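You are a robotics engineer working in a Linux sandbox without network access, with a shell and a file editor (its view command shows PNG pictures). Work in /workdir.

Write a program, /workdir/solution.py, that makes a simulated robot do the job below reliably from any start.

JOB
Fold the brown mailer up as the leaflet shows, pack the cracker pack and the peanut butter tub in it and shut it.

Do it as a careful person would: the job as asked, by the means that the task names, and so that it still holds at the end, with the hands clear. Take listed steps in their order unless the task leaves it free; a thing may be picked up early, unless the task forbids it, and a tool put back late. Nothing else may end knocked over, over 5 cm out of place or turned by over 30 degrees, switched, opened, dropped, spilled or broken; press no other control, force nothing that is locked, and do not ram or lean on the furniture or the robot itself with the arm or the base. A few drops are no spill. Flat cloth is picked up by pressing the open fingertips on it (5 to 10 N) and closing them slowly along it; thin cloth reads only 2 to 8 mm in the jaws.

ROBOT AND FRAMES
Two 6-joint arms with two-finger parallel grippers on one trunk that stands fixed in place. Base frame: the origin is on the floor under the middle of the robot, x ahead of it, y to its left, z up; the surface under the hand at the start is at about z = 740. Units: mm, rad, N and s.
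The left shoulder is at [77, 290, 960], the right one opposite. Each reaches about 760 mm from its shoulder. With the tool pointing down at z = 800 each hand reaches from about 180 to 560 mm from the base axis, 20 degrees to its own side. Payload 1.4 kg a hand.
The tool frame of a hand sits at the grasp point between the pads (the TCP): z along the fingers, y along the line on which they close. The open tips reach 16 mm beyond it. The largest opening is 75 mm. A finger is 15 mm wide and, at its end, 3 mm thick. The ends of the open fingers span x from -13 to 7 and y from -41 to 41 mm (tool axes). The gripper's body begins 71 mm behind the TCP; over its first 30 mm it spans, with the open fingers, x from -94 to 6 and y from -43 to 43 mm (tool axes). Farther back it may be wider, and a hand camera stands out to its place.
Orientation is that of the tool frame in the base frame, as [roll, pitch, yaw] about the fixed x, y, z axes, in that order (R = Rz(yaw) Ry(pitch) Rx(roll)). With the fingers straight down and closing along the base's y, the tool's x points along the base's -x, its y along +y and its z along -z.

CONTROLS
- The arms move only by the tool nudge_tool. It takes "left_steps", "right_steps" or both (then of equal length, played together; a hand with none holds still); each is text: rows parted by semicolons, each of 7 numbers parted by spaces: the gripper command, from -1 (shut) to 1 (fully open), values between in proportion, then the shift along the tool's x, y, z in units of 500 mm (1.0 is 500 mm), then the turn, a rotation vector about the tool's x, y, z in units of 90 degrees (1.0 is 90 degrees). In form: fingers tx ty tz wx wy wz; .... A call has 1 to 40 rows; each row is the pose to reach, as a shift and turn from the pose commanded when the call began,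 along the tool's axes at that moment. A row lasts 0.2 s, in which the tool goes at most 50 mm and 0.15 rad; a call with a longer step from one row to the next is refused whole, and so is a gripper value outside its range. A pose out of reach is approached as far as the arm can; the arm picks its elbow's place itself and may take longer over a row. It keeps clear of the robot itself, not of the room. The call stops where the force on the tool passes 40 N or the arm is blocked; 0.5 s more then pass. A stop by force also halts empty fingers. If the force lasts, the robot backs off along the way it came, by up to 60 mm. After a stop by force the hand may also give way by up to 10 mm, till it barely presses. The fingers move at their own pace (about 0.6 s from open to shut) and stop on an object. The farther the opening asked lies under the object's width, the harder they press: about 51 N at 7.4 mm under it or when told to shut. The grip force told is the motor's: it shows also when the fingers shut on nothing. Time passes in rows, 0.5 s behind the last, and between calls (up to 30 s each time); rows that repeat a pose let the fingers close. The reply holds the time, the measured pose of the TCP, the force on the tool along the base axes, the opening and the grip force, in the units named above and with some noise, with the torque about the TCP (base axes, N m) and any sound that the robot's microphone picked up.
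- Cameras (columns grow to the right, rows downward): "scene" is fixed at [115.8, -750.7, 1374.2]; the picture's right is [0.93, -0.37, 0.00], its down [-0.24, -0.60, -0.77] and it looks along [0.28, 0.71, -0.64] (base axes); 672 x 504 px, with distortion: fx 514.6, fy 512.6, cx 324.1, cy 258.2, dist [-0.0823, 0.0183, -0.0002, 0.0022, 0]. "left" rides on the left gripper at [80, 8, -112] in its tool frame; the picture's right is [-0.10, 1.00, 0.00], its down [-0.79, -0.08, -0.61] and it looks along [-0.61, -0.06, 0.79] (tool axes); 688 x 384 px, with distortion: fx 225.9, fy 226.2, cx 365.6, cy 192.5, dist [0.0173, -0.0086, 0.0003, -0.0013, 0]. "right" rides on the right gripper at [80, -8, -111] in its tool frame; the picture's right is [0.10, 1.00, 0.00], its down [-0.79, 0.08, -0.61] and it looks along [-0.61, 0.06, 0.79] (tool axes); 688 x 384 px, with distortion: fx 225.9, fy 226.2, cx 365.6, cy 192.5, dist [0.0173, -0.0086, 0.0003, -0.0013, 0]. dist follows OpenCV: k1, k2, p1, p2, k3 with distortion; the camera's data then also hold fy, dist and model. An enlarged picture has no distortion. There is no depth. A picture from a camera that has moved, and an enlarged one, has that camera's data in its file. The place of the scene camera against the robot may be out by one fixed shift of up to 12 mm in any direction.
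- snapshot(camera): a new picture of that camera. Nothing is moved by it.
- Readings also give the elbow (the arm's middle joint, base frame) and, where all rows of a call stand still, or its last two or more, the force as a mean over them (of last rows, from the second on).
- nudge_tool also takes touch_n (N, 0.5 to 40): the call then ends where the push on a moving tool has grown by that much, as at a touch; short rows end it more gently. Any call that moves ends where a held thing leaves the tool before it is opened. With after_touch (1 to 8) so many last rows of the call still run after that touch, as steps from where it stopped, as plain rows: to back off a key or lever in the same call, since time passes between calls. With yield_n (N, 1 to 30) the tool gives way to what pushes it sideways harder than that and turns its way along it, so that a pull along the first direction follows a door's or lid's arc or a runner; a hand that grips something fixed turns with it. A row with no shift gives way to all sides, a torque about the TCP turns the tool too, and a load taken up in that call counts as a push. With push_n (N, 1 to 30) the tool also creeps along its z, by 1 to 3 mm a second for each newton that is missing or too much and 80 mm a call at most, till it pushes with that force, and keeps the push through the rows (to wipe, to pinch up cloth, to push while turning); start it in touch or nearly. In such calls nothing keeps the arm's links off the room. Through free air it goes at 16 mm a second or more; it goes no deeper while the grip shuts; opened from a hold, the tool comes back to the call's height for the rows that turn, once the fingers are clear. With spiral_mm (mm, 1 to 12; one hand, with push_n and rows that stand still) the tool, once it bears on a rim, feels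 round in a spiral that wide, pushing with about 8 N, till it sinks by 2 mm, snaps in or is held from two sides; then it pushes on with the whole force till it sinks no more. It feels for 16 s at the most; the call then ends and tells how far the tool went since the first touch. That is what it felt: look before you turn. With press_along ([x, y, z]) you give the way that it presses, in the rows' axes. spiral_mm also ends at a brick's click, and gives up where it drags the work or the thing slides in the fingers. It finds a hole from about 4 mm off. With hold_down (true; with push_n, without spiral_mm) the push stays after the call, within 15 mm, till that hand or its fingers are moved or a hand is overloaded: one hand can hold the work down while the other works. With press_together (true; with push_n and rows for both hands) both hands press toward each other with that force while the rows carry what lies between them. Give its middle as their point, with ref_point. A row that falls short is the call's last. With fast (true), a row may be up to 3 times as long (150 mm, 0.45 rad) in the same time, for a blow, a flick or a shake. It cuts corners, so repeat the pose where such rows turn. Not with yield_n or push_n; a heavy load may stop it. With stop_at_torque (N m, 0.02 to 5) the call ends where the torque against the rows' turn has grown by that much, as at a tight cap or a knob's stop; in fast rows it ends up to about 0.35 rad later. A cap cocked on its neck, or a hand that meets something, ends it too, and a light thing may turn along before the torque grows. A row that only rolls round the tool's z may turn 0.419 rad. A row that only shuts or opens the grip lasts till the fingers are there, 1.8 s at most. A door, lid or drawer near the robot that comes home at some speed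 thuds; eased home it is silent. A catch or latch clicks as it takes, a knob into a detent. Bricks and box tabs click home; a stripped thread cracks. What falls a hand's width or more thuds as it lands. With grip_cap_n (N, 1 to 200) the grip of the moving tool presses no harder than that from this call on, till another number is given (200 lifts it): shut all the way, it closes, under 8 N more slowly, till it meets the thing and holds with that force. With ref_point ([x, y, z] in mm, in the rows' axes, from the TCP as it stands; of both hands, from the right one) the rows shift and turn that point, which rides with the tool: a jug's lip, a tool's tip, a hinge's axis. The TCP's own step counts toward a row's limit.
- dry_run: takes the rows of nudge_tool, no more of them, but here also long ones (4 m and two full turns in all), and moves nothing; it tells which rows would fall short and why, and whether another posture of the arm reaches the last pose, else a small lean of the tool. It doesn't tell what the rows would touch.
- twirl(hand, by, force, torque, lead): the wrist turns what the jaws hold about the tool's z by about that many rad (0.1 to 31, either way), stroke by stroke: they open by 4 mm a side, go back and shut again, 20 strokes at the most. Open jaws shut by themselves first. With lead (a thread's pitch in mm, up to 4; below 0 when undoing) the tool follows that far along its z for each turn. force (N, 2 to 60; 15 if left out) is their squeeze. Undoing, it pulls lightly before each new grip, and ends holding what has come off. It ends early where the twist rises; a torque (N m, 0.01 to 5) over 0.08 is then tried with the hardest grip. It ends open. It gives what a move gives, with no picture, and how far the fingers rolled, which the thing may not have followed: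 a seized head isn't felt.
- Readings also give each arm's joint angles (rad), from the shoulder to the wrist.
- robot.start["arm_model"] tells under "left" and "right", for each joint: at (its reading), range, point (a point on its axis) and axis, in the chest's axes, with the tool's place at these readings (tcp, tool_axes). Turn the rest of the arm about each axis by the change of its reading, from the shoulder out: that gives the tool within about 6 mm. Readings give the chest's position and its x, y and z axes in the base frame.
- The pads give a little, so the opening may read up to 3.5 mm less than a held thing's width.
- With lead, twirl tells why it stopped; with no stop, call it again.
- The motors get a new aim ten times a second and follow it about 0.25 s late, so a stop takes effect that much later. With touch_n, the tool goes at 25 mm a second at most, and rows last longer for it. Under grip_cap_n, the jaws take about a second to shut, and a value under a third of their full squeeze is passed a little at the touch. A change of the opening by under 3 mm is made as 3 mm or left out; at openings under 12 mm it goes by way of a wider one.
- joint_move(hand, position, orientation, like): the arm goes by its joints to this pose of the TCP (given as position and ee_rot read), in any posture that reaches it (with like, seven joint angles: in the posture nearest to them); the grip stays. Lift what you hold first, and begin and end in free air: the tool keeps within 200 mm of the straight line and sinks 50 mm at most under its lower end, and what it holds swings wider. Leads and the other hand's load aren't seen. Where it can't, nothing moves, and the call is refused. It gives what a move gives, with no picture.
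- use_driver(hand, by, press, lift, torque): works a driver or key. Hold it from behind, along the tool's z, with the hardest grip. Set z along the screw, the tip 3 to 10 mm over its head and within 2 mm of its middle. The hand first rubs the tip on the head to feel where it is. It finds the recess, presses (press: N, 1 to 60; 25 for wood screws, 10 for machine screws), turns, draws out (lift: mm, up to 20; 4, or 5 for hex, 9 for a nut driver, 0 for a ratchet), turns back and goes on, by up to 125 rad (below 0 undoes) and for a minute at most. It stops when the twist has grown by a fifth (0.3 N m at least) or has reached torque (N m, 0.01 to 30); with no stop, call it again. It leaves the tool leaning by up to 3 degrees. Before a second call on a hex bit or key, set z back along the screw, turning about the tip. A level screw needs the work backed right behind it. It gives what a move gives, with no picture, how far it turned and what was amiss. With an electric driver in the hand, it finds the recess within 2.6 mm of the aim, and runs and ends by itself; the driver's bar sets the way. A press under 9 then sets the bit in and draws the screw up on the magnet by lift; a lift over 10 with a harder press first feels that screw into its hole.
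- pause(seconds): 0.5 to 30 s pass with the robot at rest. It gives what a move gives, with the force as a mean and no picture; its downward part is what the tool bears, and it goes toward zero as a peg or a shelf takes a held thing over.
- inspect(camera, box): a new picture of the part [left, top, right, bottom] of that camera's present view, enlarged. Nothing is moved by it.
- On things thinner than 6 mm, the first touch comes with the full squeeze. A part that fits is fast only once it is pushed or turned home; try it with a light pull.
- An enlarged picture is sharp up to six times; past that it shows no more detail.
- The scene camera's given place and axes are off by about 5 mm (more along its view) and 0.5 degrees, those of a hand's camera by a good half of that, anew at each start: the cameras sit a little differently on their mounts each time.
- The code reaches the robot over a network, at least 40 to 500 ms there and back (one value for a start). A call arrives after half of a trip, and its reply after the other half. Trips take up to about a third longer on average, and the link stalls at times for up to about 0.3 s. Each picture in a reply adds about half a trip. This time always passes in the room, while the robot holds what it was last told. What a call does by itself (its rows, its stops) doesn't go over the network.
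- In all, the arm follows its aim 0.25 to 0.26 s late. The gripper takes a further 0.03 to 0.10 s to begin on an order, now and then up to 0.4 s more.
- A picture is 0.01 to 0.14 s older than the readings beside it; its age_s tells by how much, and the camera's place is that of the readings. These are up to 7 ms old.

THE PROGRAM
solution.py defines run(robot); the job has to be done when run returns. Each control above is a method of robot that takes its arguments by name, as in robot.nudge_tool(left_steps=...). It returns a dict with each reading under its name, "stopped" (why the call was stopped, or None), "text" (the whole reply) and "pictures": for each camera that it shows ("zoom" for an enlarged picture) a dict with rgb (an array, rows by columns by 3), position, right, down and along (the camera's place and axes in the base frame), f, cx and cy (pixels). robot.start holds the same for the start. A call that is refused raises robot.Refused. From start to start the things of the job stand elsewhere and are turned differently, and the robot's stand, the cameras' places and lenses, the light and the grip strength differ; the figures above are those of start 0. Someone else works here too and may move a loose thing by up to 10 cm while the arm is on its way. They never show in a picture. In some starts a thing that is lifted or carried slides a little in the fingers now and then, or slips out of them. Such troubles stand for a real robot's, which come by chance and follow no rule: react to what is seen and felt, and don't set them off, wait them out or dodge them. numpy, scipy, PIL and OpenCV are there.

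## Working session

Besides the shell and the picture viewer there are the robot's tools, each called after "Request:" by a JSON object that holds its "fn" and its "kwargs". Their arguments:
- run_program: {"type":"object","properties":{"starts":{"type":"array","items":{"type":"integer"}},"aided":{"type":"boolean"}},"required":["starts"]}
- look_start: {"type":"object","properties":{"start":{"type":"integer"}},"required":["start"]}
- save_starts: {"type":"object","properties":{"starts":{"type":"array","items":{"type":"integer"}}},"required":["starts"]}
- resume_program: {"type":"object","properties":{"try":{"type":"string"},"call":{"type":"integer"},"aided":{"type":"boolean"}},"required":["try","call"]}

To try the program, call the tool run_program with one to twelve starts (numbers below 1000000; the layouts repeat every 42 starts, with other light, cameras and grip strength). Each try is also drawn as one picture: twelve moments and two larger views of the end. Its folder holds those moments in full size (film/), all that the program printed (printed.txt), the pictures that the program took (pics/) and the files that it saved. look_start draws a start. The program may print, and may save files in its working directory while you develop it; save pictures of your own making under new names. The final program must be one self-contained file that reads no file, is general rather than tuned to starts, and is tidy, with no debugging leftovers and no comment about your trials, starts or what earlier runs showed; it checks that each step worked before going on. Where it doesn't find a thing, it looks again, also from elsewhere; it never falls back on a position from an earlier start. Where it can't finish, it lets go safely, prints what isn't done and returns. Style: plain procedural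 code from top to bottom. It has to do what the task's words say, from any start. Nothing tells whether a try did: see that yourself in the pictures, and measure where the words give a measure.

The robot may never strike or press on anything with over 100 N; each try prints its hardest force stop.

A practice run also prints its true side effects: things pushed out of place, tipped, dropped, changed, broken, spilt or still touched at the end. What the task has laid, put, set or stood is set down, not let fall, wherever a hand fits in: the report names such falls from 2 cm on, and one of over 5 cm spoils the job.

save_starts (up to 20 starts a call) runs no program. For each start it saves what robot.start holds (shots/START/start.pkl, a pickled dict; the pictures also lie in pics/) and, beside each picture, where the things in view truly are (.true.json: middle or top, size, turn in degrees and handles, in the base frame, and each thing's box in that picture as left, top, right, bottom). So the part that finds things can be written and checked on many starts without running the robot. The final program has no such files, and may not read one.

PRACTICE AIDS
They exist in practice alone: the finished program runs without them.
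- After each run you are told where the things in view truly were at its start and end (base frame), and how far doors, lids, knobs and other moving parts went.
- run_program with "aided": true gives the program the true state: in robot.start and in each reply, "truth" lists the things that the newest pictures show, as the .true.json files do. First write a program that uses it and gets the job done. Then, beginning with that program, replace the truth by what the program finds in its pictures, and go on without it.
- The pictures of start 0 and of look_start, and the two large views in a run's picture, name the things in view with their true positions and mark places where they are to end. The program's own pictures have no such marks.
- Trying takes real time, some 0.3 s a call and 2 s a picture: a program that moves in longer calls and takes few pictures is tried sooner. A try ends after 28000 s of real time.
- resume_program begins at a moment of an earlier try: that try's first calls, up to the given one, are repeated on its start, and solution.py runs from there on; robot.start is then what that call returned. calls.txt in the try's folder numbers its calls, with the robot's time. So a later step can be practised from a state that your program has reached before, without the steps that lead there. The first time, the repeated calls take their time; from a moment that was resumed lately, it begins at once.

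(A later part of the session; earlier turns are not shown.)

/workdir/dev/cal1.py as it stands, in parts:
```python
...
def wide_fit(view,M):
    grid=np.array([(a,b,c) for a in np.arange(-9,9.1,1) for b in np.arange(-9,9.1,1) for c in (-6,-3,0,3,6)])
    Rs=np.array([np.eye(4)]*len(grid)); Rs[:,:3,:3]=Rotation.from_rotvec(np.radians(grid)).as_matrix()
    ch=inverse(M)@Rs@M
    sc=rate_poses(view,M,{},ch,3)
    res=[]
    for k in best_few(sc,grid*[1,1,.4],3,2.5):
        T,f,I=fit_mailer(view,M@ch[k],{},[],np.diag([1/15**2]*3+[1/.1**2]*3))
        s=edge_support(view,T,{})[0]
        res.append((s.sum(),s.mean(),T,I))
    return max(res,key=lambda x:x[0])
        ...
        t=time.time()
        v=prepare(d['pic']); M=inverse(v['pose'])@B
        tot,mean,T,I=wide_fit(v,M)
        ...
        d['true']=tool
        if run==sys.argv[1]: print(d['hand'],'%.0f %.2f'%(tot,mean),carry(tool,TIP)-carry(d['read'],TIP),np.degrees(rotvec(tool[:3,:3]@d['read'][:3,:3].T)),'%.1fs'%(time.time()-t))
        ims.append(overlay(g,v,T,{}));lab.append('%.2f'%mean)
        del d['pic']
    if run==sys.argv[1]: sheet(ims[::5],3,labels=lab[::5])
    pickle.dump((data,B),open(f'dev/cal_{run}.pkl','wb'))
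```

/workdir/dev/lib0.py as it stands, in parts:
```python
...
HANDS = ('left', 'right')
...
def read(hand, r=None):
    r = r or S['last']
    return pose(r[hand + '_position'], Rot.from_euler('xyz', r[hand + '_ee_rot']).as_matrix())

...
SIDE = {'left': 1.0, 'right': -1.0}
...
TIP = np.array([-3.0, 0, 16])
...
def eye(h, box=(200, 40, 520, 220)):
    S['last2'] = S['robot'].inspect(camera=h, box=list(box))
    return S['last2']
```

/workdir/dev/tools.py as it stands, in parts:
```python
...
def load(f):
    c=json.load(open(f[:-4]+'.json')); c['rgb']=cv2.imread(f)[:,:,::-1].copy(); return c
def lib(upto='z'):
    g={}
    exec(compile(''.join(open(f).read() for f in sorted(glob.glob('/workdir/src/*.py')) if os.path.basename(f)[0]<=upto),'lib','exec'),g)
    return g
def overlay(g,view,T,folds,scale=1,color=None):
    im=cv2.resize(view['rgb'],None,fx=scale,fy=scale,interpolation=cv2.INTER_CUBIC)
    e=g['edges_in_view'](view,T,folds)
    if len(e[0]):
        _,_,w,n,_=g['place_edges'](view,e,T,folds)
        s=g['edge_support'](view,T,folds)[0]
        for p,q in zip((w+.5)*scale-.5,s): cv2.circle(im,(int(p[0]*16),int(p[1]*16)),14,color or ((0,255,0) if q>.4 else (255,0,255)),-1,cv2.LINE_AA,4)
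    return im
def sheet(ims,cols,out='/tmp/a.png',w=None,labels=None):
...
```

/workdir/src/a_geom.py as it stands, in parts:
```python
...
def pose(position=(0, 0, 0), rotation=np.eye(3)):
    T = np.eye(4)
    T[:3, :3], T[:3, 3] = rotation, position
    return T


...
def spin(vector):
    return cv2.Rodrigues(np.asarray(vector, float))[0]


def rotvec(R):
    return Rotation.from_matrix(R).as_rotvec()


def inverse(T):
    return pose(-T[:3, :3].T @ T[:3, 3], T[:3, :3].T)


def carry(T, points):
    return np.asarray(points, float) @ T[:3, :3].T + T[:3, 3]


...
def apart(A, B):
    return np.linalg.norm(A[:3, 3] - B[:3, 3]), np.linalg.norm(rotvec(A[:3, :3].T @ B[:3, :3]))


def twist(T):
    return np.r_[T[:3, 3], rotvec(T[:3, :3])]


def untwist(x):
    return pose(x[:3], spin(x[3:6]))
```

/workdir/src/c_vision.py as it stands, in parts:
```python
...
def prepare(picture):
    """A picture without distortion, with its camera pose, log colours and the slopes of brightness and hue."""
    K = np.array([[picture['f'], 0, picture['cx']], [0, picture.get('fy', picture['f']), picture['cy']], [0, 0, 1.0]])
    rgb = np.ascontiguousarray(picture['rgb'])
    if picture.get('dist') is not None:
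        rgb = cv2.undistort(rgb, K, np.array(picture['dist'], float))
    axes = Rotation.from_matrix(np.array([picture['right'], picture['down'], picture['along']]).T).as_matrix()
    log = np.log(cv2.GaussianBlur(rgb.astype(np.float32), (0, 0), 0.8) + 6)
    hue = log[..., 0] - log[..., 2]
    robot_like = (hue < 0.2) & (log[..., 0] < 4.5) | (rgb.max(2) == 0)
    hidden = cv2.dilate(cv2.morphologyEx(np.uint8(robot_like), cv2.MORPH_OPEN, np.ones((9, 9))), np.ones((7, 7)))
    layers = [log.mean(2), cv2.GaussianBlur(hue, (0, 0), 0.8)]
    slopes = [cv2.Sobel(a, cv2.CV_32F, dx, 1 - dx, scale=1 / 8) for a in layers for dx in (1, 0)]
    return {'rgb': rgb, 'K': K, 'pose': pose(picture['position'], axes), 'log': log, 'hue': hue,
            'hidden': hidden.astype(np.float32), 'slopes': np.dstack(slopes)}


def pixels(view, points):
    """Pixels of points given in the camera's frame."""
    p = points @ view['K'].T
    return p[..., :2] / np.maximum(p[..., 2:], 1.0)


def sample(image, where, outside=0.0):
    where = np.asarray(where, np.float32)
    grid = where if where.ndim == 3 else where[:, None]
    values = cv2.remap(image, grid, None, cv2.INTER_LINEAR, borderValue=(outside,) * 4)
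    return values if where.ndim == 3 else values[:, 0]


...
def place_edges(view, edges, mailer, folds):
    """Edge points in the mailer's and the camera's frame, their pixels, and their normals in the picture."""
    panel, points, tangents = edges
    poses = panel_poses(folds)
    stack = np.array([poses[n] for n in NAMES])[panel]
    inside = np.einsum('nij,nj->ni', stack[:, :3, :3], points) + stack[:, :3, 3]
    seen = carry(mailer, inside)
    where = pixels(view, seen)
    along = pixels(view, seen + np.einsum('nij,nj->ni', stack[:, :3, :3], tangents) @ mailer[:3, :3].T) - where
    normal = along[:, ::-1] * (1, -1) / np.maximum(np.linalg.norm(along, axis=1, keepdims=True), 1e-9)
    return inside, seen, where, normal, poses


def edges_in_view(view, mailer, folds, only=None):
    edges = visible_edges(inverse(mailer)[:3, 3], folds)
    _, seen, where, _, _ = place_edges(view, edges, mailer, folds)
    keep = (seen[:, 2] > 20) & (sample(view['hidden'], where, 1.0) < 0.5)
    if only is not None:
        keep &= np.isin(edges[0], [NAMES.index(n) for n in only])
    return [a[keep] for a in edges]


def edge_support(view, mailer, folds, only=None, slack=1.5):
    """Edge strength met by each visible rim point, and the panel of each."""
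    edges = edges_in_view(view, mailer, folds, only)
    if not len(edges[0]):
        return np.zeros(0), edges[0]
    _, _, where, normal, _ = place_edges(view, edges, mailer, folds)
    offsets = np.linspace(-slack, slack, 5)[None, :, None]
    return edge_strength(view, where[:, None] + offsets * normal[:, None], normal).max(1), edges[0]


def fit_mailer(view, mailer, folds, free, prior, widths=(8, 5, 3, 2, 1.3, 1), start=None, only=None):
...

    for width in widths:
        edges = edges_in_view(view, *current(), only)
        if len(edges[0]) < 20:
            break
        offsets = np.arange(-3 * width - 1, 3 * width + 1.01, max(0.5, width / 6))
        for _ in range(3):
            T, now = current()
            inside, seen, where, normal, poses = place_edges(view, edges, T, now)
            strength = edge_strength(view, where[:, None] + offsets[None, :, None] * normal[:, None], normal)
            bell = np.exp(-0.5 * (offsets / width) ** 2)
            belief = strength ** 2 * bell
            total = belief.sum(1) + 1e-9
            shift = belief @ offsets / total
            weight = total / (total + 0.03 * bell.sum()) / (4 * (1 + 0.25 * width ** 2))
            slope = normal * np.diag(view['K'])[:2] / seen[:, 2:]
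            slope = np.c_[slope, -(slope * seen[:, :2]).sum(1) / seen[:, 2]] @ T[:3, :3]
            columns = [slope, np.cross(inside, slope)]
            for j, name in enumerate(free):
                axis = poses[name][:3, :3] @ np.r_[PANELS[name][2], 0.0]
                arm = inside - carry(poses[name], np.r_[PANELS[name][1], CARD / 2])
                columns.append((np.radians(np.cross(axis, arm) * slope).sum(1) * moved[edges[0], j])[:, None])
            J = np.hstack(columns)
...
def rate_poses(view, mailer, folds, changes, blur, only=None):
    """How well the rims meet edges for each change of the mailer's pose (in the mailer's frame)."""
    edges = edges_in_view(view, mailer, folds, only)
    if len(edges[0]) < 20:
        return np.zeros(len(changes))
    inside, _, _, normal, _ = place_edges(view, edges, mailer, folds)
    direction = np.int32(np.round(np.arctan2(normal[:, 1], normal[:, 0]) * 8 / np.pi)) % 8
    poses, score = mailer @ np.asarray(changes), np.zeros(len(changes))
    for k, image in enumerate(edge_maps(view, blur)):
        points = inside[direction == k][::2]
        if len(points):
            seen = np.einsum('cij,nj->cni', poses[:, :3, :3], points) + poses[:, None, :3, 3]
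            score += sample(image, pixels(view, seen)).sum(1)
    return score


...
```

```bash
cd /workdir; ls runs/002_start0/pics runs/003_start0/pics runs/004_start13/pics pics; cat dev/mont.py; cat runs/010_start1/solution.py | sed -n '148,220p'; cat runs/010_start1/printed.txt | head -60
```

```text
pics:

runs/002_start0/pics:
000_left.json
000_left.png
000_right.json
000_right.png
000_scene.json
000_scene.png
001_zoom.json
001_zoom.png
002_zoom.json
002_zoom.png
003_zoom.json
003_zoom.png
004_zoom.json
004_zoom.png
005_zoom.json
005_zoom.png
006_zoom.json
006_zoom.png

runs/003_start0/pics:
000_left.json
000_left.png
000_right.json
000_right.png
000_scene.json
000_scene.png
008_zoom.json
008_zoom.png
010_zoom.json
010_zoom.png
013_zoom.json
013_zoom.png
015_zoom.json
015_zoom.png

runs/004_start13/pics:
000_left.json
000_left.png
000_right.json
000_right.png
000_scene.json
000_scene.png
002_scene.json
002_scene.png
003_zoom.json
003_zoom.png
004_zoom.json
004_zoom.png
005_zoom.json
005_zoom.png
006_zoom.json
006_zoom.png
007_zoom.json
007_zoom.png
008_zoom.json
008_zoom.png
009_zoom.json
009_zoom.png
010_zoom.json
010_zoom.png
011_zoom.json
011_zoom.png
014_left.json
014_left.png
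015_zoom.json
015_zoom.png
import sys
from PIL import Image, ImageDraw
def mont(files,cols,out='/tmp/a.png',w=None):
    ims=[Image.open(f).convert('RGB') for f in files]
    if w: ims=[i.resize((w,int(i.height*w/i.width)),Image.LANCZOS) for i in ims]
    W=max(i.width for i in ims);H=max(i.height for i in ims)
    M=Image.new('RGB',(W*cols,H*((len(ims)+cols-1)//cols)))
    for k,(i,f) in enumerate(zip(ims,files)):
        ImageDraw.Draw(i).text((3,3),f.split('/')[-1][:-4],fill=(0,255,0))
        M.paste(i,(W*(k%cols),H*(k//cols)))
    M.save(out)
if __name__=='__main__':
    mont(sys.argv[3:],int(sys.argv[1]),w=int(sys.argv[2]) or None)
def run(robot):
    begin(robot)
    S['box']=truebox(robot.start)
    RL=rot('z',30)
    move(left=[at(95,80,120,RL),at(95,80,20,RL)], right=[at(95,-180,120)],grip=-1)
    r=move(left=at(95,80,-30,RL),step=6)
    RR=rot('x',12)
    A=lambda v,z: at(95,v+7,z-3,RR)
    move(right=[A(-190,60),A(-185,15)])
    r=move(right=[A(-185,0),A(-150,0),A(-150,20),A(-145,32),A(-135,38)],step=6); print(ang('rbe'),tip('right'))
    r=move(right=[A(-125,30)],step=6); print(ang('rbe'),tip('right'))
    arc=lambda a,r=42: A(-105-r*np.cos(np.radians(a))-6*np.sin(np.radians(a)),r*np.sin(np.radians(a))-6*np.cos(np.radians(a)))
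    for a in (60,90,110,130,150,170,185):
        r=move(right=[arc(b) for b in range(30,a,15)]+[arc(a)],step=15); x=ang('rbe'); f=r['right_wrist_force']
        r=move(right=[arc(b) for b in range(a,20,-15)]+[A(-180,20)],step=20); print(a,x,f,'back',ang('rbe'))
        if truth()['right back ear']['now']<20: move(right=[A(-180,2),A(-150,5),A(-145,20)],step=10)
    peek('end')
    r=robot.pause(seconds=5);show('5s',r)
    r=robot.pause(seconds=15);show('20s',r)
    for k in range(2):
        a=185
        r=move(right=[arc(b) for b in range(30,a,15)]+[arc(a)],step=15); x=ang('rbe'); f=r['right_wrist_force']
        if k: robot.pause(seconds=10)
        r=move(right=[arc(b) for b in range(a,20,-15)]+[A(-180,20)],step=20); print(a,x,f,'back',ang('rbe'))
rbe=25 [  94.  -154.7   29.5]
rbe=22 [  93.9 -154.8   26.7]
60 rbe=20 [-1.2, -6.5, 0.7] back rbe=6
90 rbe=56 [2.7, -4.4, 5.9] back rbe=19
110 rbe=94 [-2.7, -2.8, 0.6] back rbe=48
130 rbe=120 [-5.4, -4.3, -0.2] back rbe=62
150 rbe=149 [0.2, -0.6, -0.4] back rbe=78
170 rbe=168 [-3.2, -3.4, 0.8] back rbe=90
185 rbe=172 [-3.4, -5.1, 3.7] back rbe=97
end ([350.0, 84.0, 742.0], -88.0, 0) B=0 L=0 lbe=0 rbe=97 lo=0 lt=-0 li=-0 ro=0 rt=-0 ri=-0 lw=0 rw=0
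5s ([350.0, 84.0, 742.0], -88.0, 0) B=0 L=0 lbe=0 rbe=97 lo=0 lt=-0 li=-0 ro=0 rt=-0 ri=-0 lw=0 rw=0
20s ([350.0, 84.0, 742.0], -88.0, 0) B=0 L=0 lbe=0 rbe=97 lo=0 lt=-0 li=-0 ro=-0 rt=-0 ri=-0 lw=0 rw=0
185 rbe=172 [-3.2, -3.7, 3.2] back rbe=100
185 rbe=172 [-3.6, -4.3, 3.1] back rbe=104
```

```bash
cd /workdir; python3 dev/mont.py 3 600 runs/002_start0/pics/00[1-6]_zoom.png; python3 -c "
from PIL import Image; print(Image.open('/tmp/a.png').size)"
```

```text
(1800, 902)
```

View /tmp/a.png

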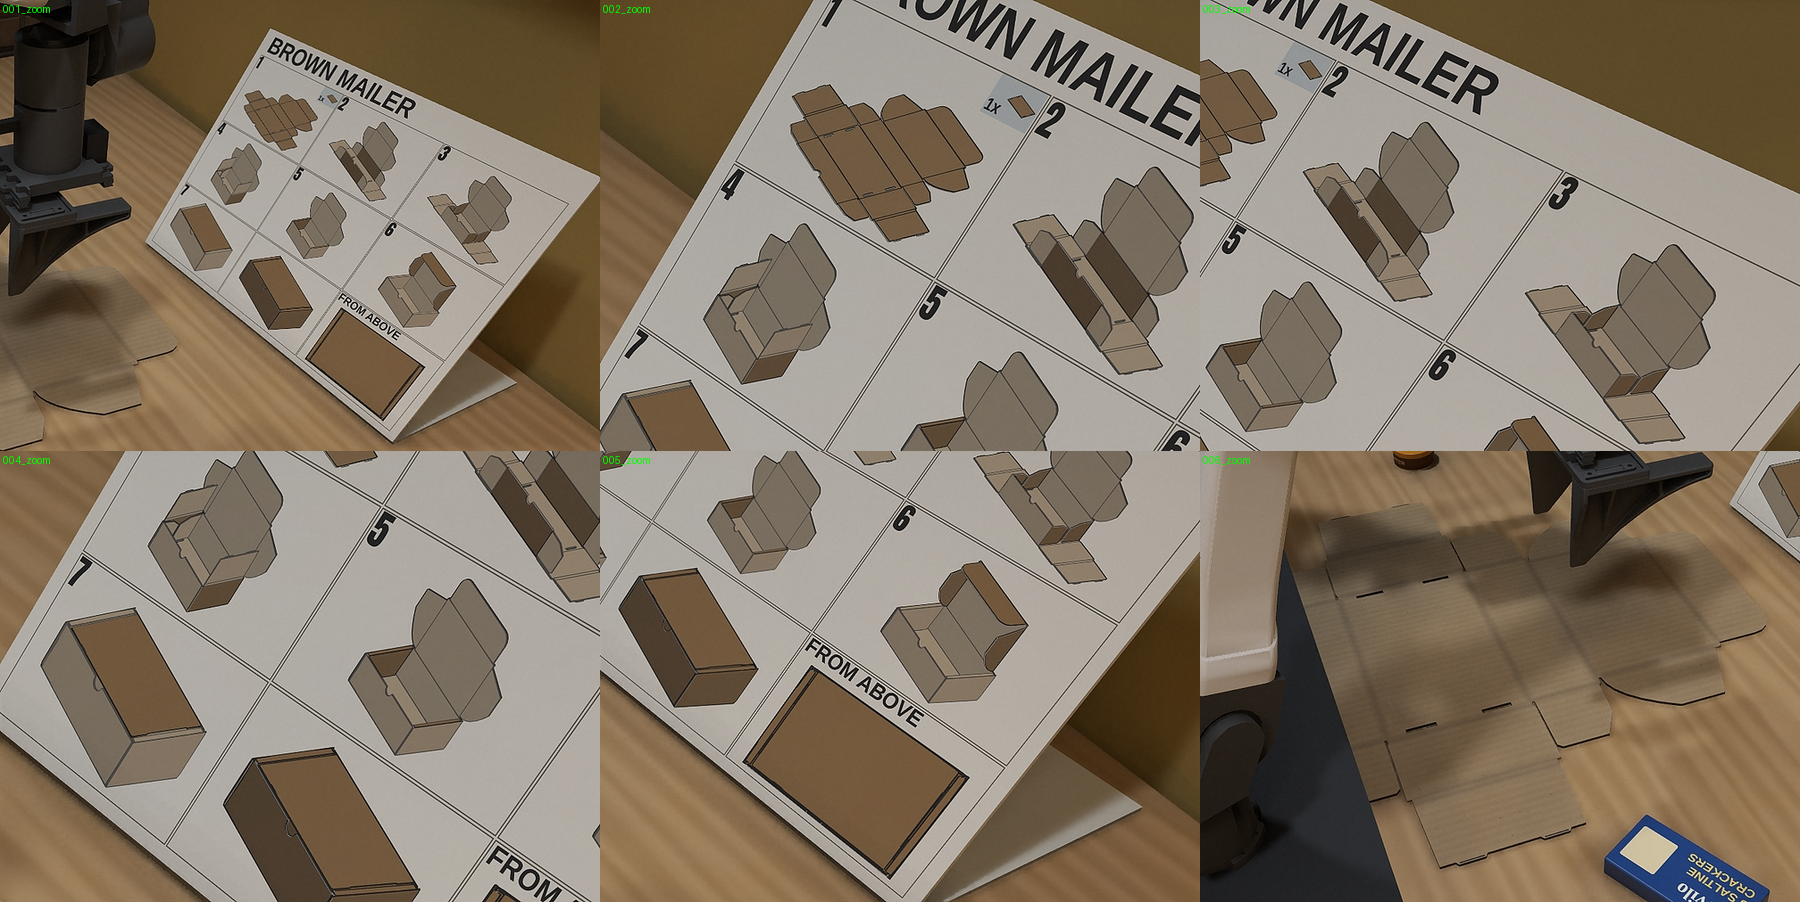

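```bash
cd /workdir; cat > /tmp/t.py <<'E'
import sys; sys.path.insert(0,'dev')
from tools import *
g=lib()
ims=[]
for run in ('013_start1','013_start3','013_start13'):
    data,things=pickle.load(open(f'runs/{run}/cal.pkl','rb'))
    for h in ('left','right'):
        a=np.array([g['prepare'](d['pic'])['rgb'] for d in data if d['hand']==h])
        ims.append(np.percentile(a,70,axis=0).astype(np.uint8))
        p=[d for d in data if d['hand']==h][0]
        v=g['prepare'](p['pic'])
        print(run,h,v['K'].ravel(),np.round((g['inverse'](p['read'])@v['pose'])[:3].ravel(),3).tolist())
for h in ('left','right'):
    a=np.array([g['prepare'](load(f'shots/{k}/pics/000_{h}.png'))['rgb'] for k in range(1)])
    ims.append(np.percentile(a,70,axis=0).astype(np.uint8))
sheet(ims,2)
E
python3 /tmp/t.py
```

```text
013_start1 left [225.9   0.  365.6   0.  226.2 192.5   0.    0.    1. ] [-0.104, -0.778, -0.62, 76.234, 0.994, -0.089, -0.056, 8.24, -0.012, -0.622, 0.783, -114.083]
013_start1 right [225.9   0.  365.6   0.  226.2 192.5   0.    0.    1. ] [0.099, -0.788, -0.608, 80.65, 0.995, 0.077, 0.062, -6.405, -0.002, -0.611, 0.792, -110.818]
013_start3 left [225.9   0.  365.6   0.  226.2 192.5   0.    0.    1. ] [-0.097, -0.787, -0.609, 80.703, 0.995, -0.076, -0.06, 8.083, 0.001, -0.612, 0.791, -112.316]
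013_start3 right [225.9   0.  365.6   0.  226.2 192.5   0.    0.    1. ] [0.097, -0.788, -0.608, 79.398, 0.995, 0.076, 0.06, -8.347, -0.001, -0.611, 0.791, -110.448]
013_start13 left [225.9   0.  365.6   0.  226.2 192.5   0.    0.    1. ] [-0.098, -0.787, -0.609, 79.793, 0.995, -0.078, -0.06, 8.591, 0.0, -0.612, 0.791, -112.541]
013_start13 right [225.9   0.  365.6   0.  226.2 192.5   0.    0.    1. ] [0.099, -0.785, -0.611, 79.015, 0.995, 0.078, 0.061, -8.995, -0.0, -0.614, 0.789, -110.182]
```

View /tmp/a.png

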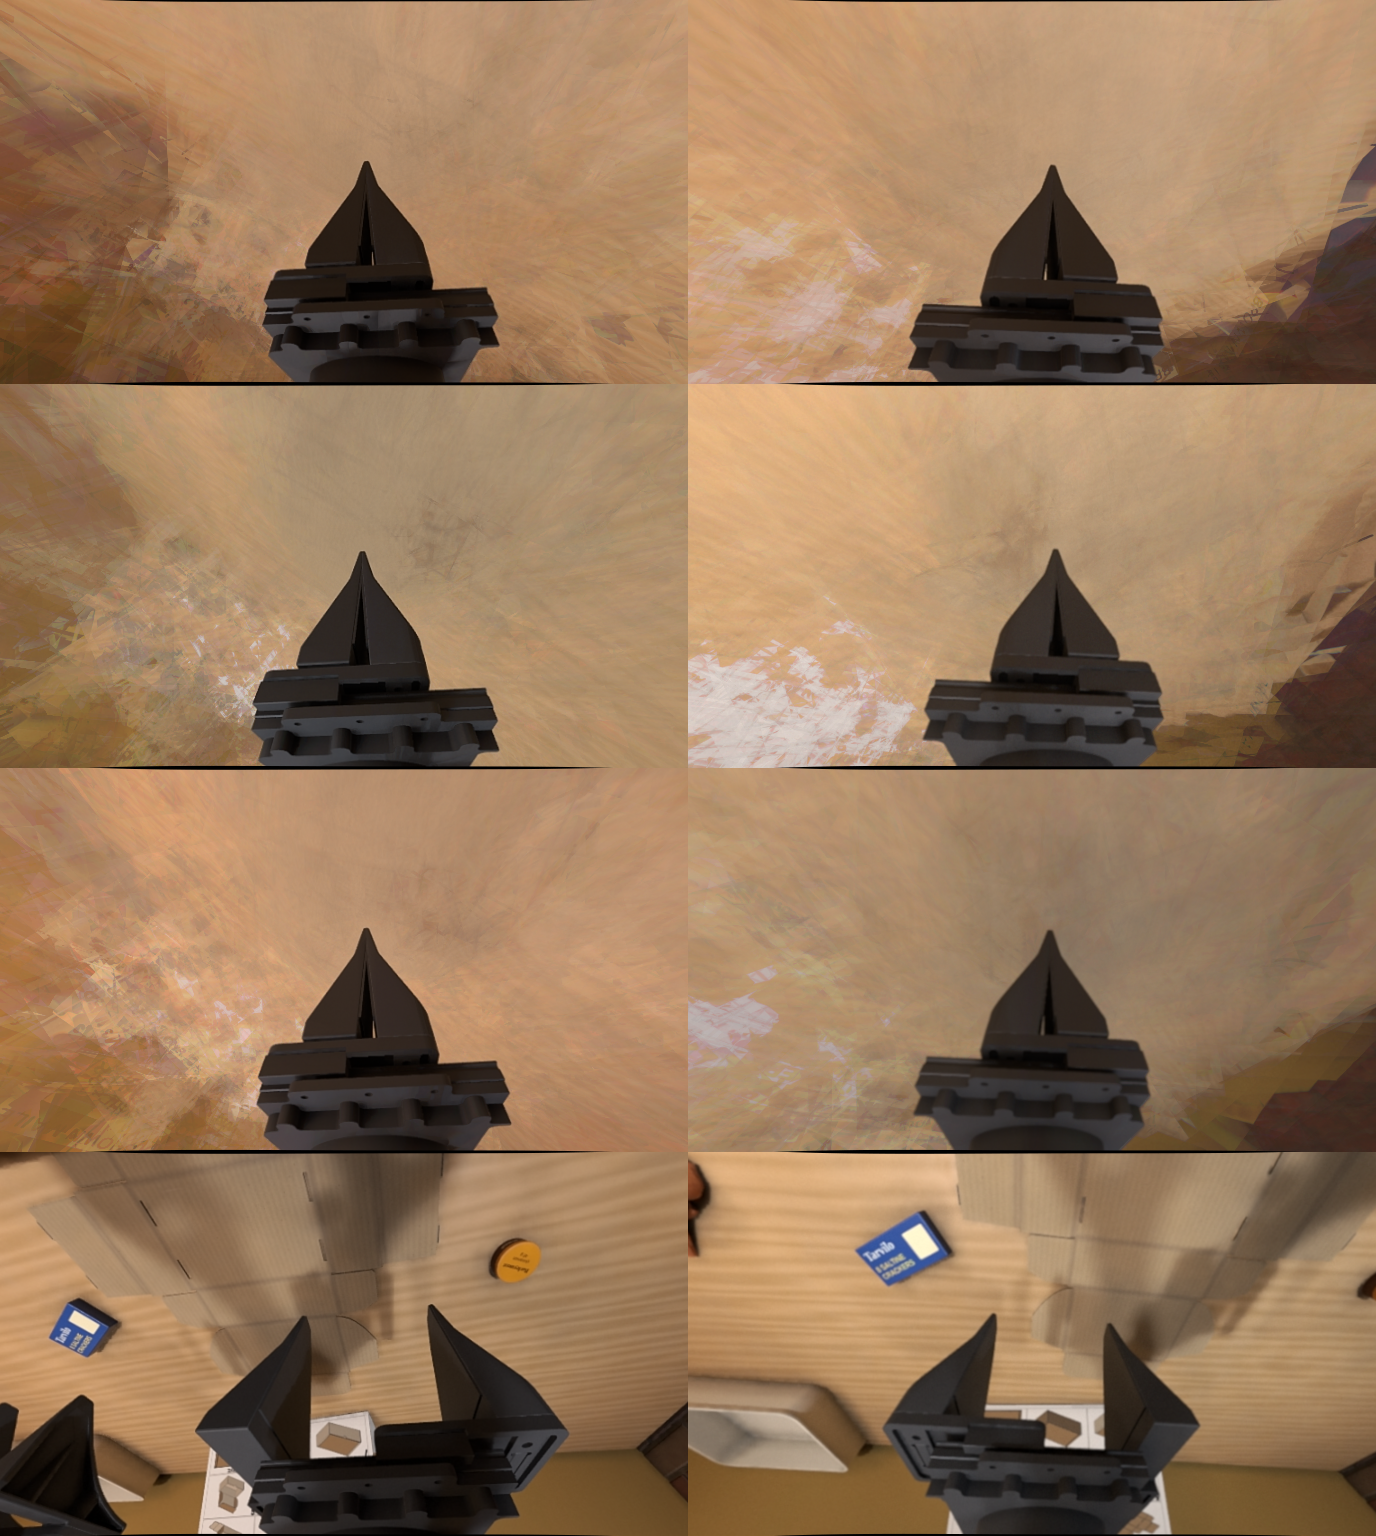

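```bash
cd /workdir; cat >> src/b_model.py <<'E'

# ---------------------------------------------------------------- the hand

def hand_parts(opening):
    """Corners of the convex pieces of a hand, in its tool frame."""
    def block(x, y, z):
        return [(a, b, c) for a in x for b in y for c in z]

    parts = [block((-94, 7), (-46, 46), (-72, -101)), block((-80, -8), (-35, 35), (-101, -260)),
             block((-10, 105), (-25, 25), (-135, -100))]
    for s in (1, -1):
        def layer(x, thickness, z):
            return block(x, (s * opening / 2, s * (opening / 2 + thickness)), (z,))
        neck, root = layer((-22, 6), 7, -17), layer((-62, 7), 21, -52)
        parts += [layer((-8, 3), 3, 16) + neck, neck + root, root + layer((-94, 7), 23, -64) + layer((-94, 7), 23, -73)]
    return [np.array(part, float) for part in parts]

E
python3 - <<'E'
import re
s=open('/workdir/src/c_vision.py').read()
s=s.replace('''    robot_like = (hue < 0.2) & (log[..., 0] < 4.5) | (rgb.max(2) == 0)
    hidden = cv2.dilate(cv2.morphologyEx(np.uint8(robot_like), cv2.MORPH_OPEN, np.ones((9, 9))), np.ones((7, 7)))
''','''    hidden = cv2.dilate(np.uint8(rgb.max(2) == 0), np.ones((5, 5)))
''')
s=s.replace('''def pixels(view, points):''','''def hide(view, parts, margin):
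    """Marks the pixels covered by convex pieces, given in the camera's frame, as hidden."""
    mask = np.zeros(view['hidden'].shape, np.uint8)
    for corners in parts:
        if corners[:, 2].min() > 8:
            cv2.fillConvexPoly(mask, cv2.convexHull(np.int32(np.clip(pixels(view, corners), -9000, 9000))), 1)
    view['hidden'] = np.maximum(view['hidden'], cv2.dilate(mask, np.ones((2 * margin + 1,) * 2)))


def pixels(view, points):''')
s=s.replace('''    normal = along[:, ::-1] * (1, -1) / np.maximum(np.linalg.norm(along, axis=1, keepdims=True), 1e-9)
    return inside, seen, where, normal, poses''','''    scale = np.maximum(np.linalg.norm(along, axis=1), 1e-9)
    return inside, seen, where, along[:, ::-1] * (1, -1) / scale[:, None], np.minimum(scale, 1.5), poses''')
s=s.replace("_, seen, where, _, _ = place_edges(view, edges, mailer, folds)","seen, where = place_edges(view, edges, mailer, folds)[1:3]")
s=s.replace('''    """Edge strength met by each visible rim point, and the panel of each."""''','''    """Edge strength met by each visible rim point, the weight of each and its panel."""''')
s=s.replace('''        return np.zeros(0), edges[0]
    _, _, where, normal, _ = place_edges(view, edges, mailer, folds)''','''        return np.zeros(0), np.zeros(0), edges[0]
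    where, normal, scale = place_edges(view, edges, mailer, folds)[2:5]''')
s=s.replace("normal).max(1), edges[0]","normal).max(1), scale, edges[0]")
s=s.replace("inside, seen, where, normal, poses = place_edges(view, edges, T, now)","inside, seen, where, normal, scale, poses = place_edges(view, edges, T, now)")
s=s.replace("weight = total / (total","weight = scale * total / (total")
s=s.replace("inside, _, _, normal, _ = place_edges(view, edges, mailer, folds)","inside, _, _, normal, scale, _ = place_edges(view, edges, mailer, folds)")
s=s.replace("score += sample(image, pixels(view, seen)).sum(1)","score += sample(image, pixels(view, seen)) @ scale[direction == k][::2]")
open('/workdir/src/c_vision.py','w').write(s)
s=open('/workdir/dev/tools.py').read()
s=s.replace("_,_,w,n,_=g['place_edges'](view,e,T,folds)","w=g['place_edges'](view,e,T,folds)[2]")
s=s.replace("    e=g['edges_in_view']","    hid=cv2.resize(view['hidden'],None,fx=scale,fy=scale,interpolation=cv2.INTER_NEAREST)>.5; im[hid]=im[hid]*.7+np.array([0,0,60])\n    e=g['edges_in_view']")
open('/workdir/dev/tools.py','w').write(s)
s=open('/workdir/dev/cal1.py').read()
s=s.replace("s=edge_support(view,T,{})[0]\n        res.append((s.sum(),s.mean(),T,I))","s,w,_=edge_support(view,T,{})\n        res.append((s@w,s@w/w.sum(),T,I))")
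s=s.replace("v=prepare(d['pic']);","v=prepare(d['pic']); hide(v,[carry(inverse(v['pose'])@d['read'],p) for p in hand_parts(0)],7);")
s=s.replace("if run==sys.argv[1]: print","if 0: print")
s=s.replace("ims[::5],3,labels=lab[::5]","ims[::7],2,labels=lab[::7]")
open('/workdir/dev/cal1.py','w').write(s)
E
time python3 dev/cal1.py 013_start1 013_start3 013_start13
```

```text
real	0m46.986s
user	0m46.962s
sys	0m0.350s
```

View /tmp/a.png

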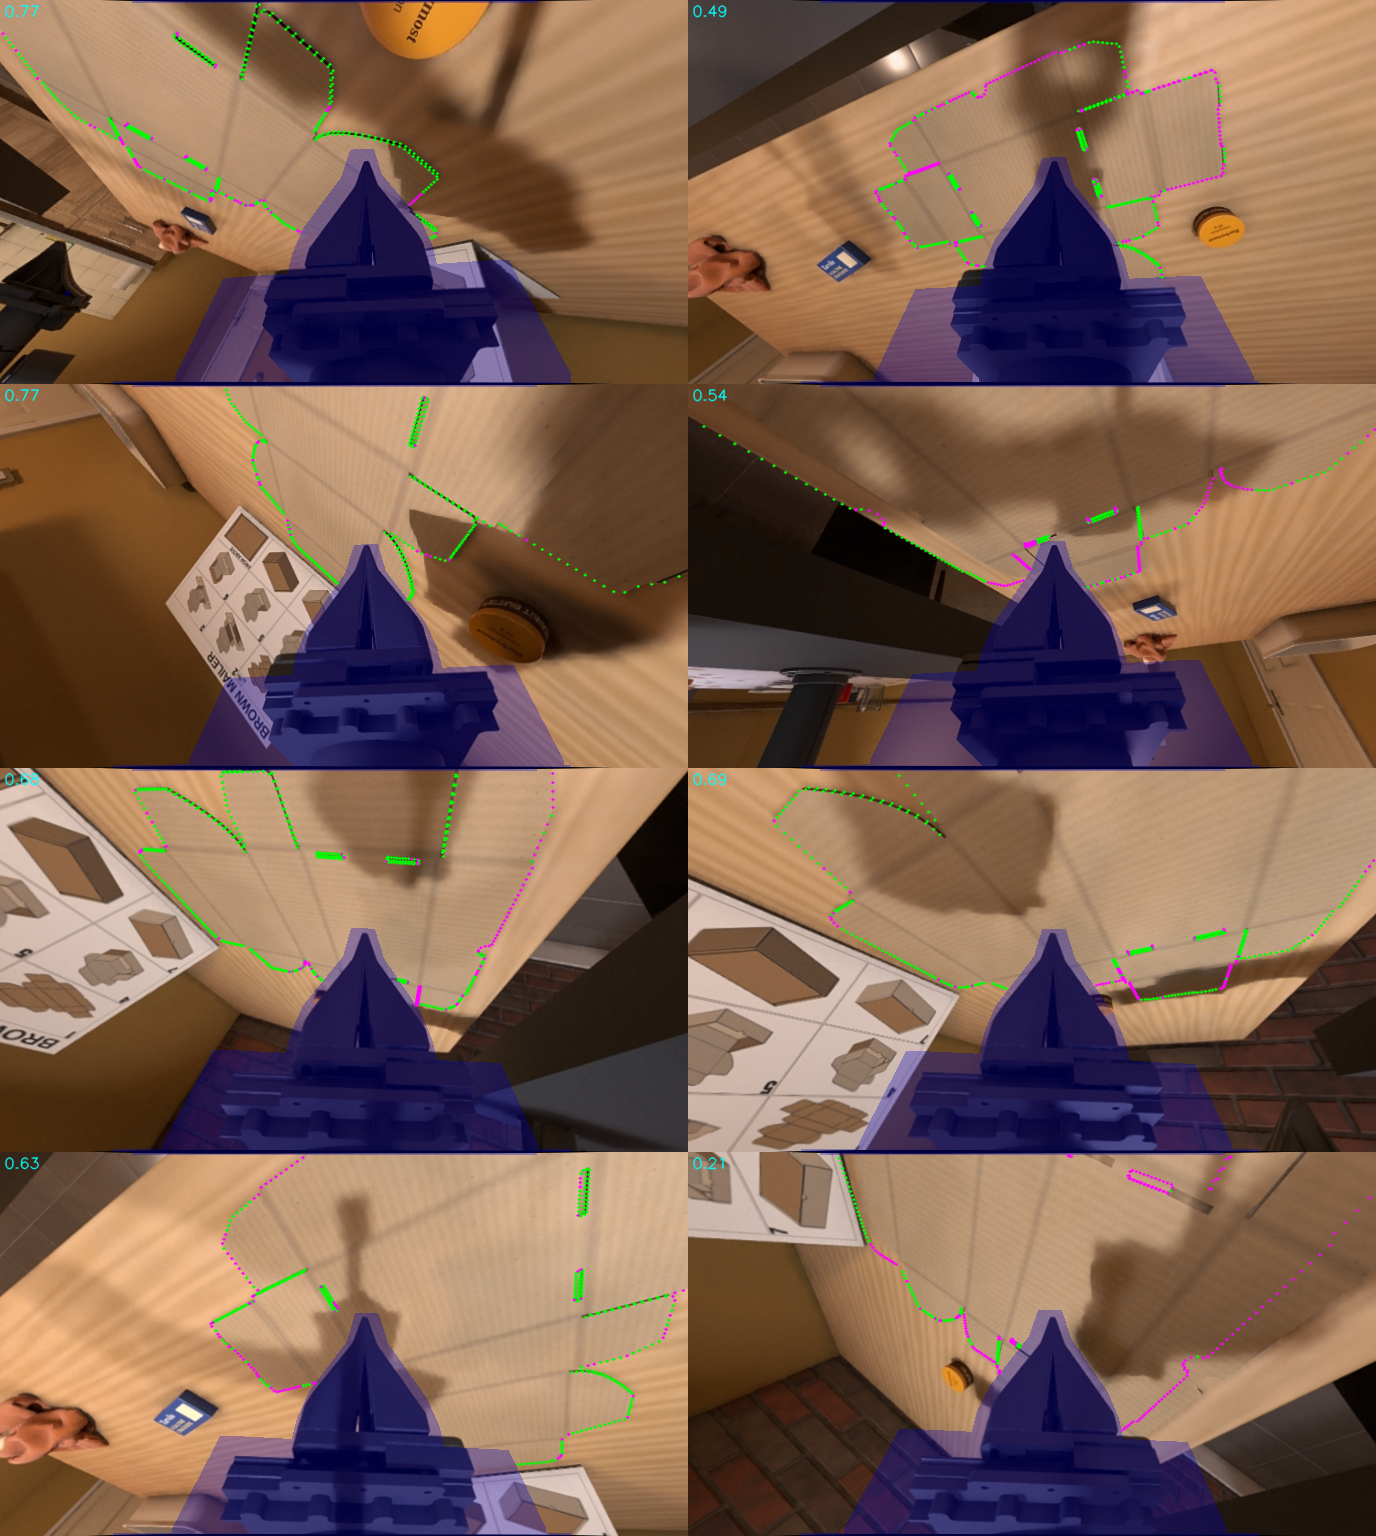

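```bash
cd /workdir; cat > dev/cal2.py <<'E'
from tools import *
from scipy.optimize import least_squares
g=lib(); globals().update({k:v for k,v in g.items() if not k.startswith('__')})
def fk(hand,q):
    s=SIDE[hand]; Rz=lambda a:spin([0,0,a]); Ry=lambda a:spin([0,a,0])
    R=Rz(-s*q[0]); p=np.array([60,300*s,960.]); P=[p]; A=[np.array([0,0,-s])]
    p=p+R@[20,0,0]; P.append(p); A.append(R[:,1]); R=R@Ry(q[1])
    p=p+R@[0,0,264]; P.append(p); A.append(R[:,1]); R=R@Ry(q[2])
    p=p+R@[-60,0,245]; P.append(p); A.append(R[:,1]); R=R@Ry(q[3]-np.pi/2)
    p=p+R@[74,0,0]; P.append(p); A.append(s*R[:,2]); R=R@Rz(s*(q[4]-np.pi/2))
    P.append(p); A.append(-s*R[:,0]); R=R@spin([-s*q[5],0,0])@np.array([[0,0,1],[0,1,0],[-1,0,0.]])
    return pose(p+R@[44,0,166.3],R),np.array(P),np.array(A)
def grav(hand,q):
    T,P,A=fk(hand,q)
    com=[(P[1]+P[2])/2,(P[2]+P[3])/2,(P[3]+P[4])/2,P[4]+T[:3,2]*15,carry(T,[-30,0,-100])]
    m=[1.47,.98,.47,.4,.8]
    return np.array([sum(A[j]@np.cross((com[k]-P[j])/1000,[0,0,-9.81*m[k]]) for k in range(5) if k+1>=j) for j in range(6)])
def q6(q): 
    q=np.array(q); return np.r_[q[:2],q[3:]]
if __name__=='__main__':
  np.set_printoptions(precision=2)
  for run in ('013_start1','013_start3','013_start13'):
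    data,B=pickle.load(open(f'dev/cal_{run}.pkl','rb'))
    data=[d for d in data if d['mean']>.45]
    for d in data:
        d['q6']=q6(d['q']); d['fk']=fk(d['hand'],d['q6'])[0]; d['tau']=grav(d['hand'],d['q6'])
        d['mount']=inverse(d['read'])@d['cam']
        w,V=np.linalg.eigh(d['I']); d['L']=(V*np.sqrt(np.maximum(w,0))).T
        d['L']=np.linalg.cholesky(np.linalg.inv(np.linalg.inv(d['I']+np.diag([1e-4]*3+[1]*3))+np.diag([.4**2]*3+[.002**2]*3))).T
    print(run,len(data),'fk err',np.max([apart(d['fk'],d['read']) for d in data],0))
    for mode in ('off','off+sag','off+sag+mount','off+sag+mount+base'):
        def parts(x,h):
            k=3+HANDS.index(h)*24; return x[k:k+6],x[k+6:k+12],x[k+12:k+18],x[k+18:k+24]
        def pred(x,d):
            o,c,m,b=parts(x,d['hand'])
            dq=np.radians(o+(c*d['tau'] if 'sag' in mode else 0))
            T=fk(d['hand'],d['q6']+dq)[0]@inverse(d['fk'])@d['read']
            if 'base' in mode:
                C=pose([60,300*SIDE[d['hand']],960]); T=C@untwist(b*[1,1,1,.0175,.0175,.0175])@inverse(C)@T
            return T@d['mount']@(untwist(m*[1,1,1,.0175,.0175,.0175]) if 'mount' in mode else np.eye(4))
        def res(x,raw=False):
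            Bx=B@untwist([x[0],x[1],0,0,0,np.radians(x[2])])
            r=[]
            for d in data:
                C=pred(x,d)
                e=twist(inverse(d['T'])@inverse(C)@Bx)
                if raw:
                    Ct=Bx@inverse(d['T']); tp=carry(inverse(d['mount']),TIP)
                    r.append(np.r_[carry(Ct,tp)-carry(C,tp),np.degrees(rotvec(Ct[:3,:3]@C[:3,:3].T))])
                else: r.append(d['L']@e)
            if raw: return np.array(r)
            pr=np.r_[.5,.5,.4,np.tile(np.r_[[4]*6,[2]*6,[2]*3,[.4]*3,[5]*3,[1]*3],2)]
            return np.r_[np.concatenate(r),x/pr]
        s=least_squares(res,np.zeros(51),loss='soft_l1',max_nfev=12)
        r=res(s.x,True)
        print(mode,'cost %.0f'%s.cost,'med',np.median(abs(r),0),'p90',np.percentile(abs(r),90,0))
        if 'mount' in mode:
          for h in HANDS: print('   ',h,*parts(s.x,h))
E
time python3 dev/cal2.py
```

```text
013_start1 55 fk err [0.94 0.  ]
off cost 1001 med [2.   2.02 1.5  0.33 0.27 0.18] p90 [4.65 4.77 5.12 1.83 1.56 0.68]
off+sag cost 1316 med [2.97 2.95 1.74 0.62 0.9  0.47] p90 [5.91 6.08 4.92 1.98 1.87 0.81]
off+sag+mount cost 1214 med [3.35 3.18 1.99 0.63 0.83 0.23] p90 [5.89 6.6  4.26 2.02 1.96 0.66]
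    left [ 0.64 -1.51  0.02 -2.31 -1.49 -1.75] [ 0.    0.13 -0.02  1.18  0.37  0.11] [ 0.31 -0.14 -0.81  0.05 -0.44  0.85] [ 0. -0. -0. -0.  0. -0.]
    right [-0.27  1.02 -0.07  0.35  1.03 -3.48] [-0.    0.06 -0.16  0.63 -0.48  0.05] [-0.36  0.29  0.72  0.15  1.35 -2.27] [0. 0. 0. 0. 0. 0.]
off+sag+mount+base cost 1154 med [3.61 2.56 1.6  0.43 0.84 0.15] p90 [6.   5.49 4.58 2.11 2.1  0.73]
    left [ 0.26 -1.42  0.01 -2.32 -1.37 -1.78] [-0.    0.15 -0.04  1.29  0.35  0.11] [ 0.33 -0.12 -0.79  0.1  -0.4   0.88] [-0.75  0.71 -0.08 -0.45 -0.02 -0.25]
    right [-0.06  0.89 -0.09  0.52  0.38 -3.58] [ 0.    0.05 -0.18  0.68 -0.43  0.06] [-0.49  0.3   0.59  0.09  1.26 -2.11] [ 0.59  0.23 -0.02 -0.72 -0.36 -0.06]
013_start3 54 fk err [0.89 0.  ]
off cost 394 med [1.27 0.82 0.3  0.17 0.18 0.15] p90 [3.36 2.65 1.82 0.39 0.52 0.43]
off+sag cost 324 med [0.72 0.88 0.47 0.18 0.13 0.15] p90 [2.71 2.64 1.65 0.42 0.51 0.39]
off+sag+mount cost 860 med [3.59 1.08 1.4  0.42 1.42 0.15] p90 [5.51 3.36 3.8  0.84 1.94 0.48]
    left [ 0.43 -0.02 -0.03 -0.84  0.08  0.11] [ 0.    0.06 -0.09 -0.04  0.02 -0.  ] [ 0.1  -0.13 -0.03 -0.07  0.37 -0.15] [ 0. -0. -0. -0. -0.  0.]
    right [-1.15 -0.13 -0.11  0.56 -1.04  1.03] [ 0.   -0.02  0.19  0.01 -0.09 -0.01] [-0.05  0.09 -0.05 -0.27 -0.04  1.39] [0. 0. 0. 0. 0. 0.]
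off+sag+mount+base cost 623 med [2.3  1.17 0.92 0.45 0.94 0.12] p90 [4.43 2.35 2.99 0.88 1.47 0.49]
    left [ 0.3  -0.   -0.01 -1.32  0.32 -0.12] [-0.    0.04 -0.03  0.02 -0.01  0.01] [ 0.16 -0.23 -0.04 -0.07  0.32 -0.04] [-0.12  0.01 -0.2   0.    0.03 -0.3 ]
    right [-0.83 -0.02 -0.17  0.85 -1.16  0.96] [-0.    0.03  0.15  0.11 -0.05 -0.01] [-0.1   0.18 -0.02 -0.19 -0.13  1.35] [ 0.21  0.01  0.14  0.71 -0.13 -0.83]
013_start13 49 fk err [1.2 0. ]
off cost 477 med [1.02 1.51 0.93 0.17 0.25 0.12] p90 [4.24 4.51 2.26 0.52 0.54 0.3 ]
off+sag cost 396 med [1.14 1.13 1.11 0.13 0.21 0.11] p90 [3.85 4.04 2.55 0.35 0.49 0.32]
off+sag+mount cost 570 med [1.64 2.05 1.46 0.45 0.42 0.14] p90 [3.57 4.25 3.75 1.35 1.19 0.4 ]
    left [ 0.48  0.11 -0.02 -0.33 -0.02 -0.44] [ 0.    0.06 -0.13  0.07  0.1   0.03] [ 0.01  0.08  0.11 -0.48 -0.1   0.46] [ 0.  0.  0. -0.  0. -0.]
    right [-0.23 -0.03 -0.04  0.17  0.5  -0.13] [ 0.   -0.02  0.14  0.23  0.06 -0.  ] [ 0.03  0.07 -0.02  0.06  0.05 -0.2 ] [0. 0. 0. 0. 0. 0.]
off+sag+mount+base cost 211 med [0.66 0.73 0.42 0.13 0.13 0.11] p90 [2.13 1.74 1.61 0.32 0.39 0.28]
    left [ 0.32 -0.08  0.33 -1.79 -0.22 -0.84] [0.   0.05 0.08 0.35 0.66 1.44] [-0.28  2.26  3.28  0.04 -0.15  0.63] [-0.89  0.51 -0.88 -0.26 -0.66 -0.2 ]
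    right [ 0.01  1.27 -0.65  0.94  1.27  1.3 ] [0.   0.02 0.13 0.77 1.38 0.29] [ 1.49  0.19 -0.85 -0.15  0.39 -0.52] [ 1.35  1.01  0.25  0.55 -1.3   0.01]
real	0m45.851s
user	0m57.370s
sys	0m0.116s
```

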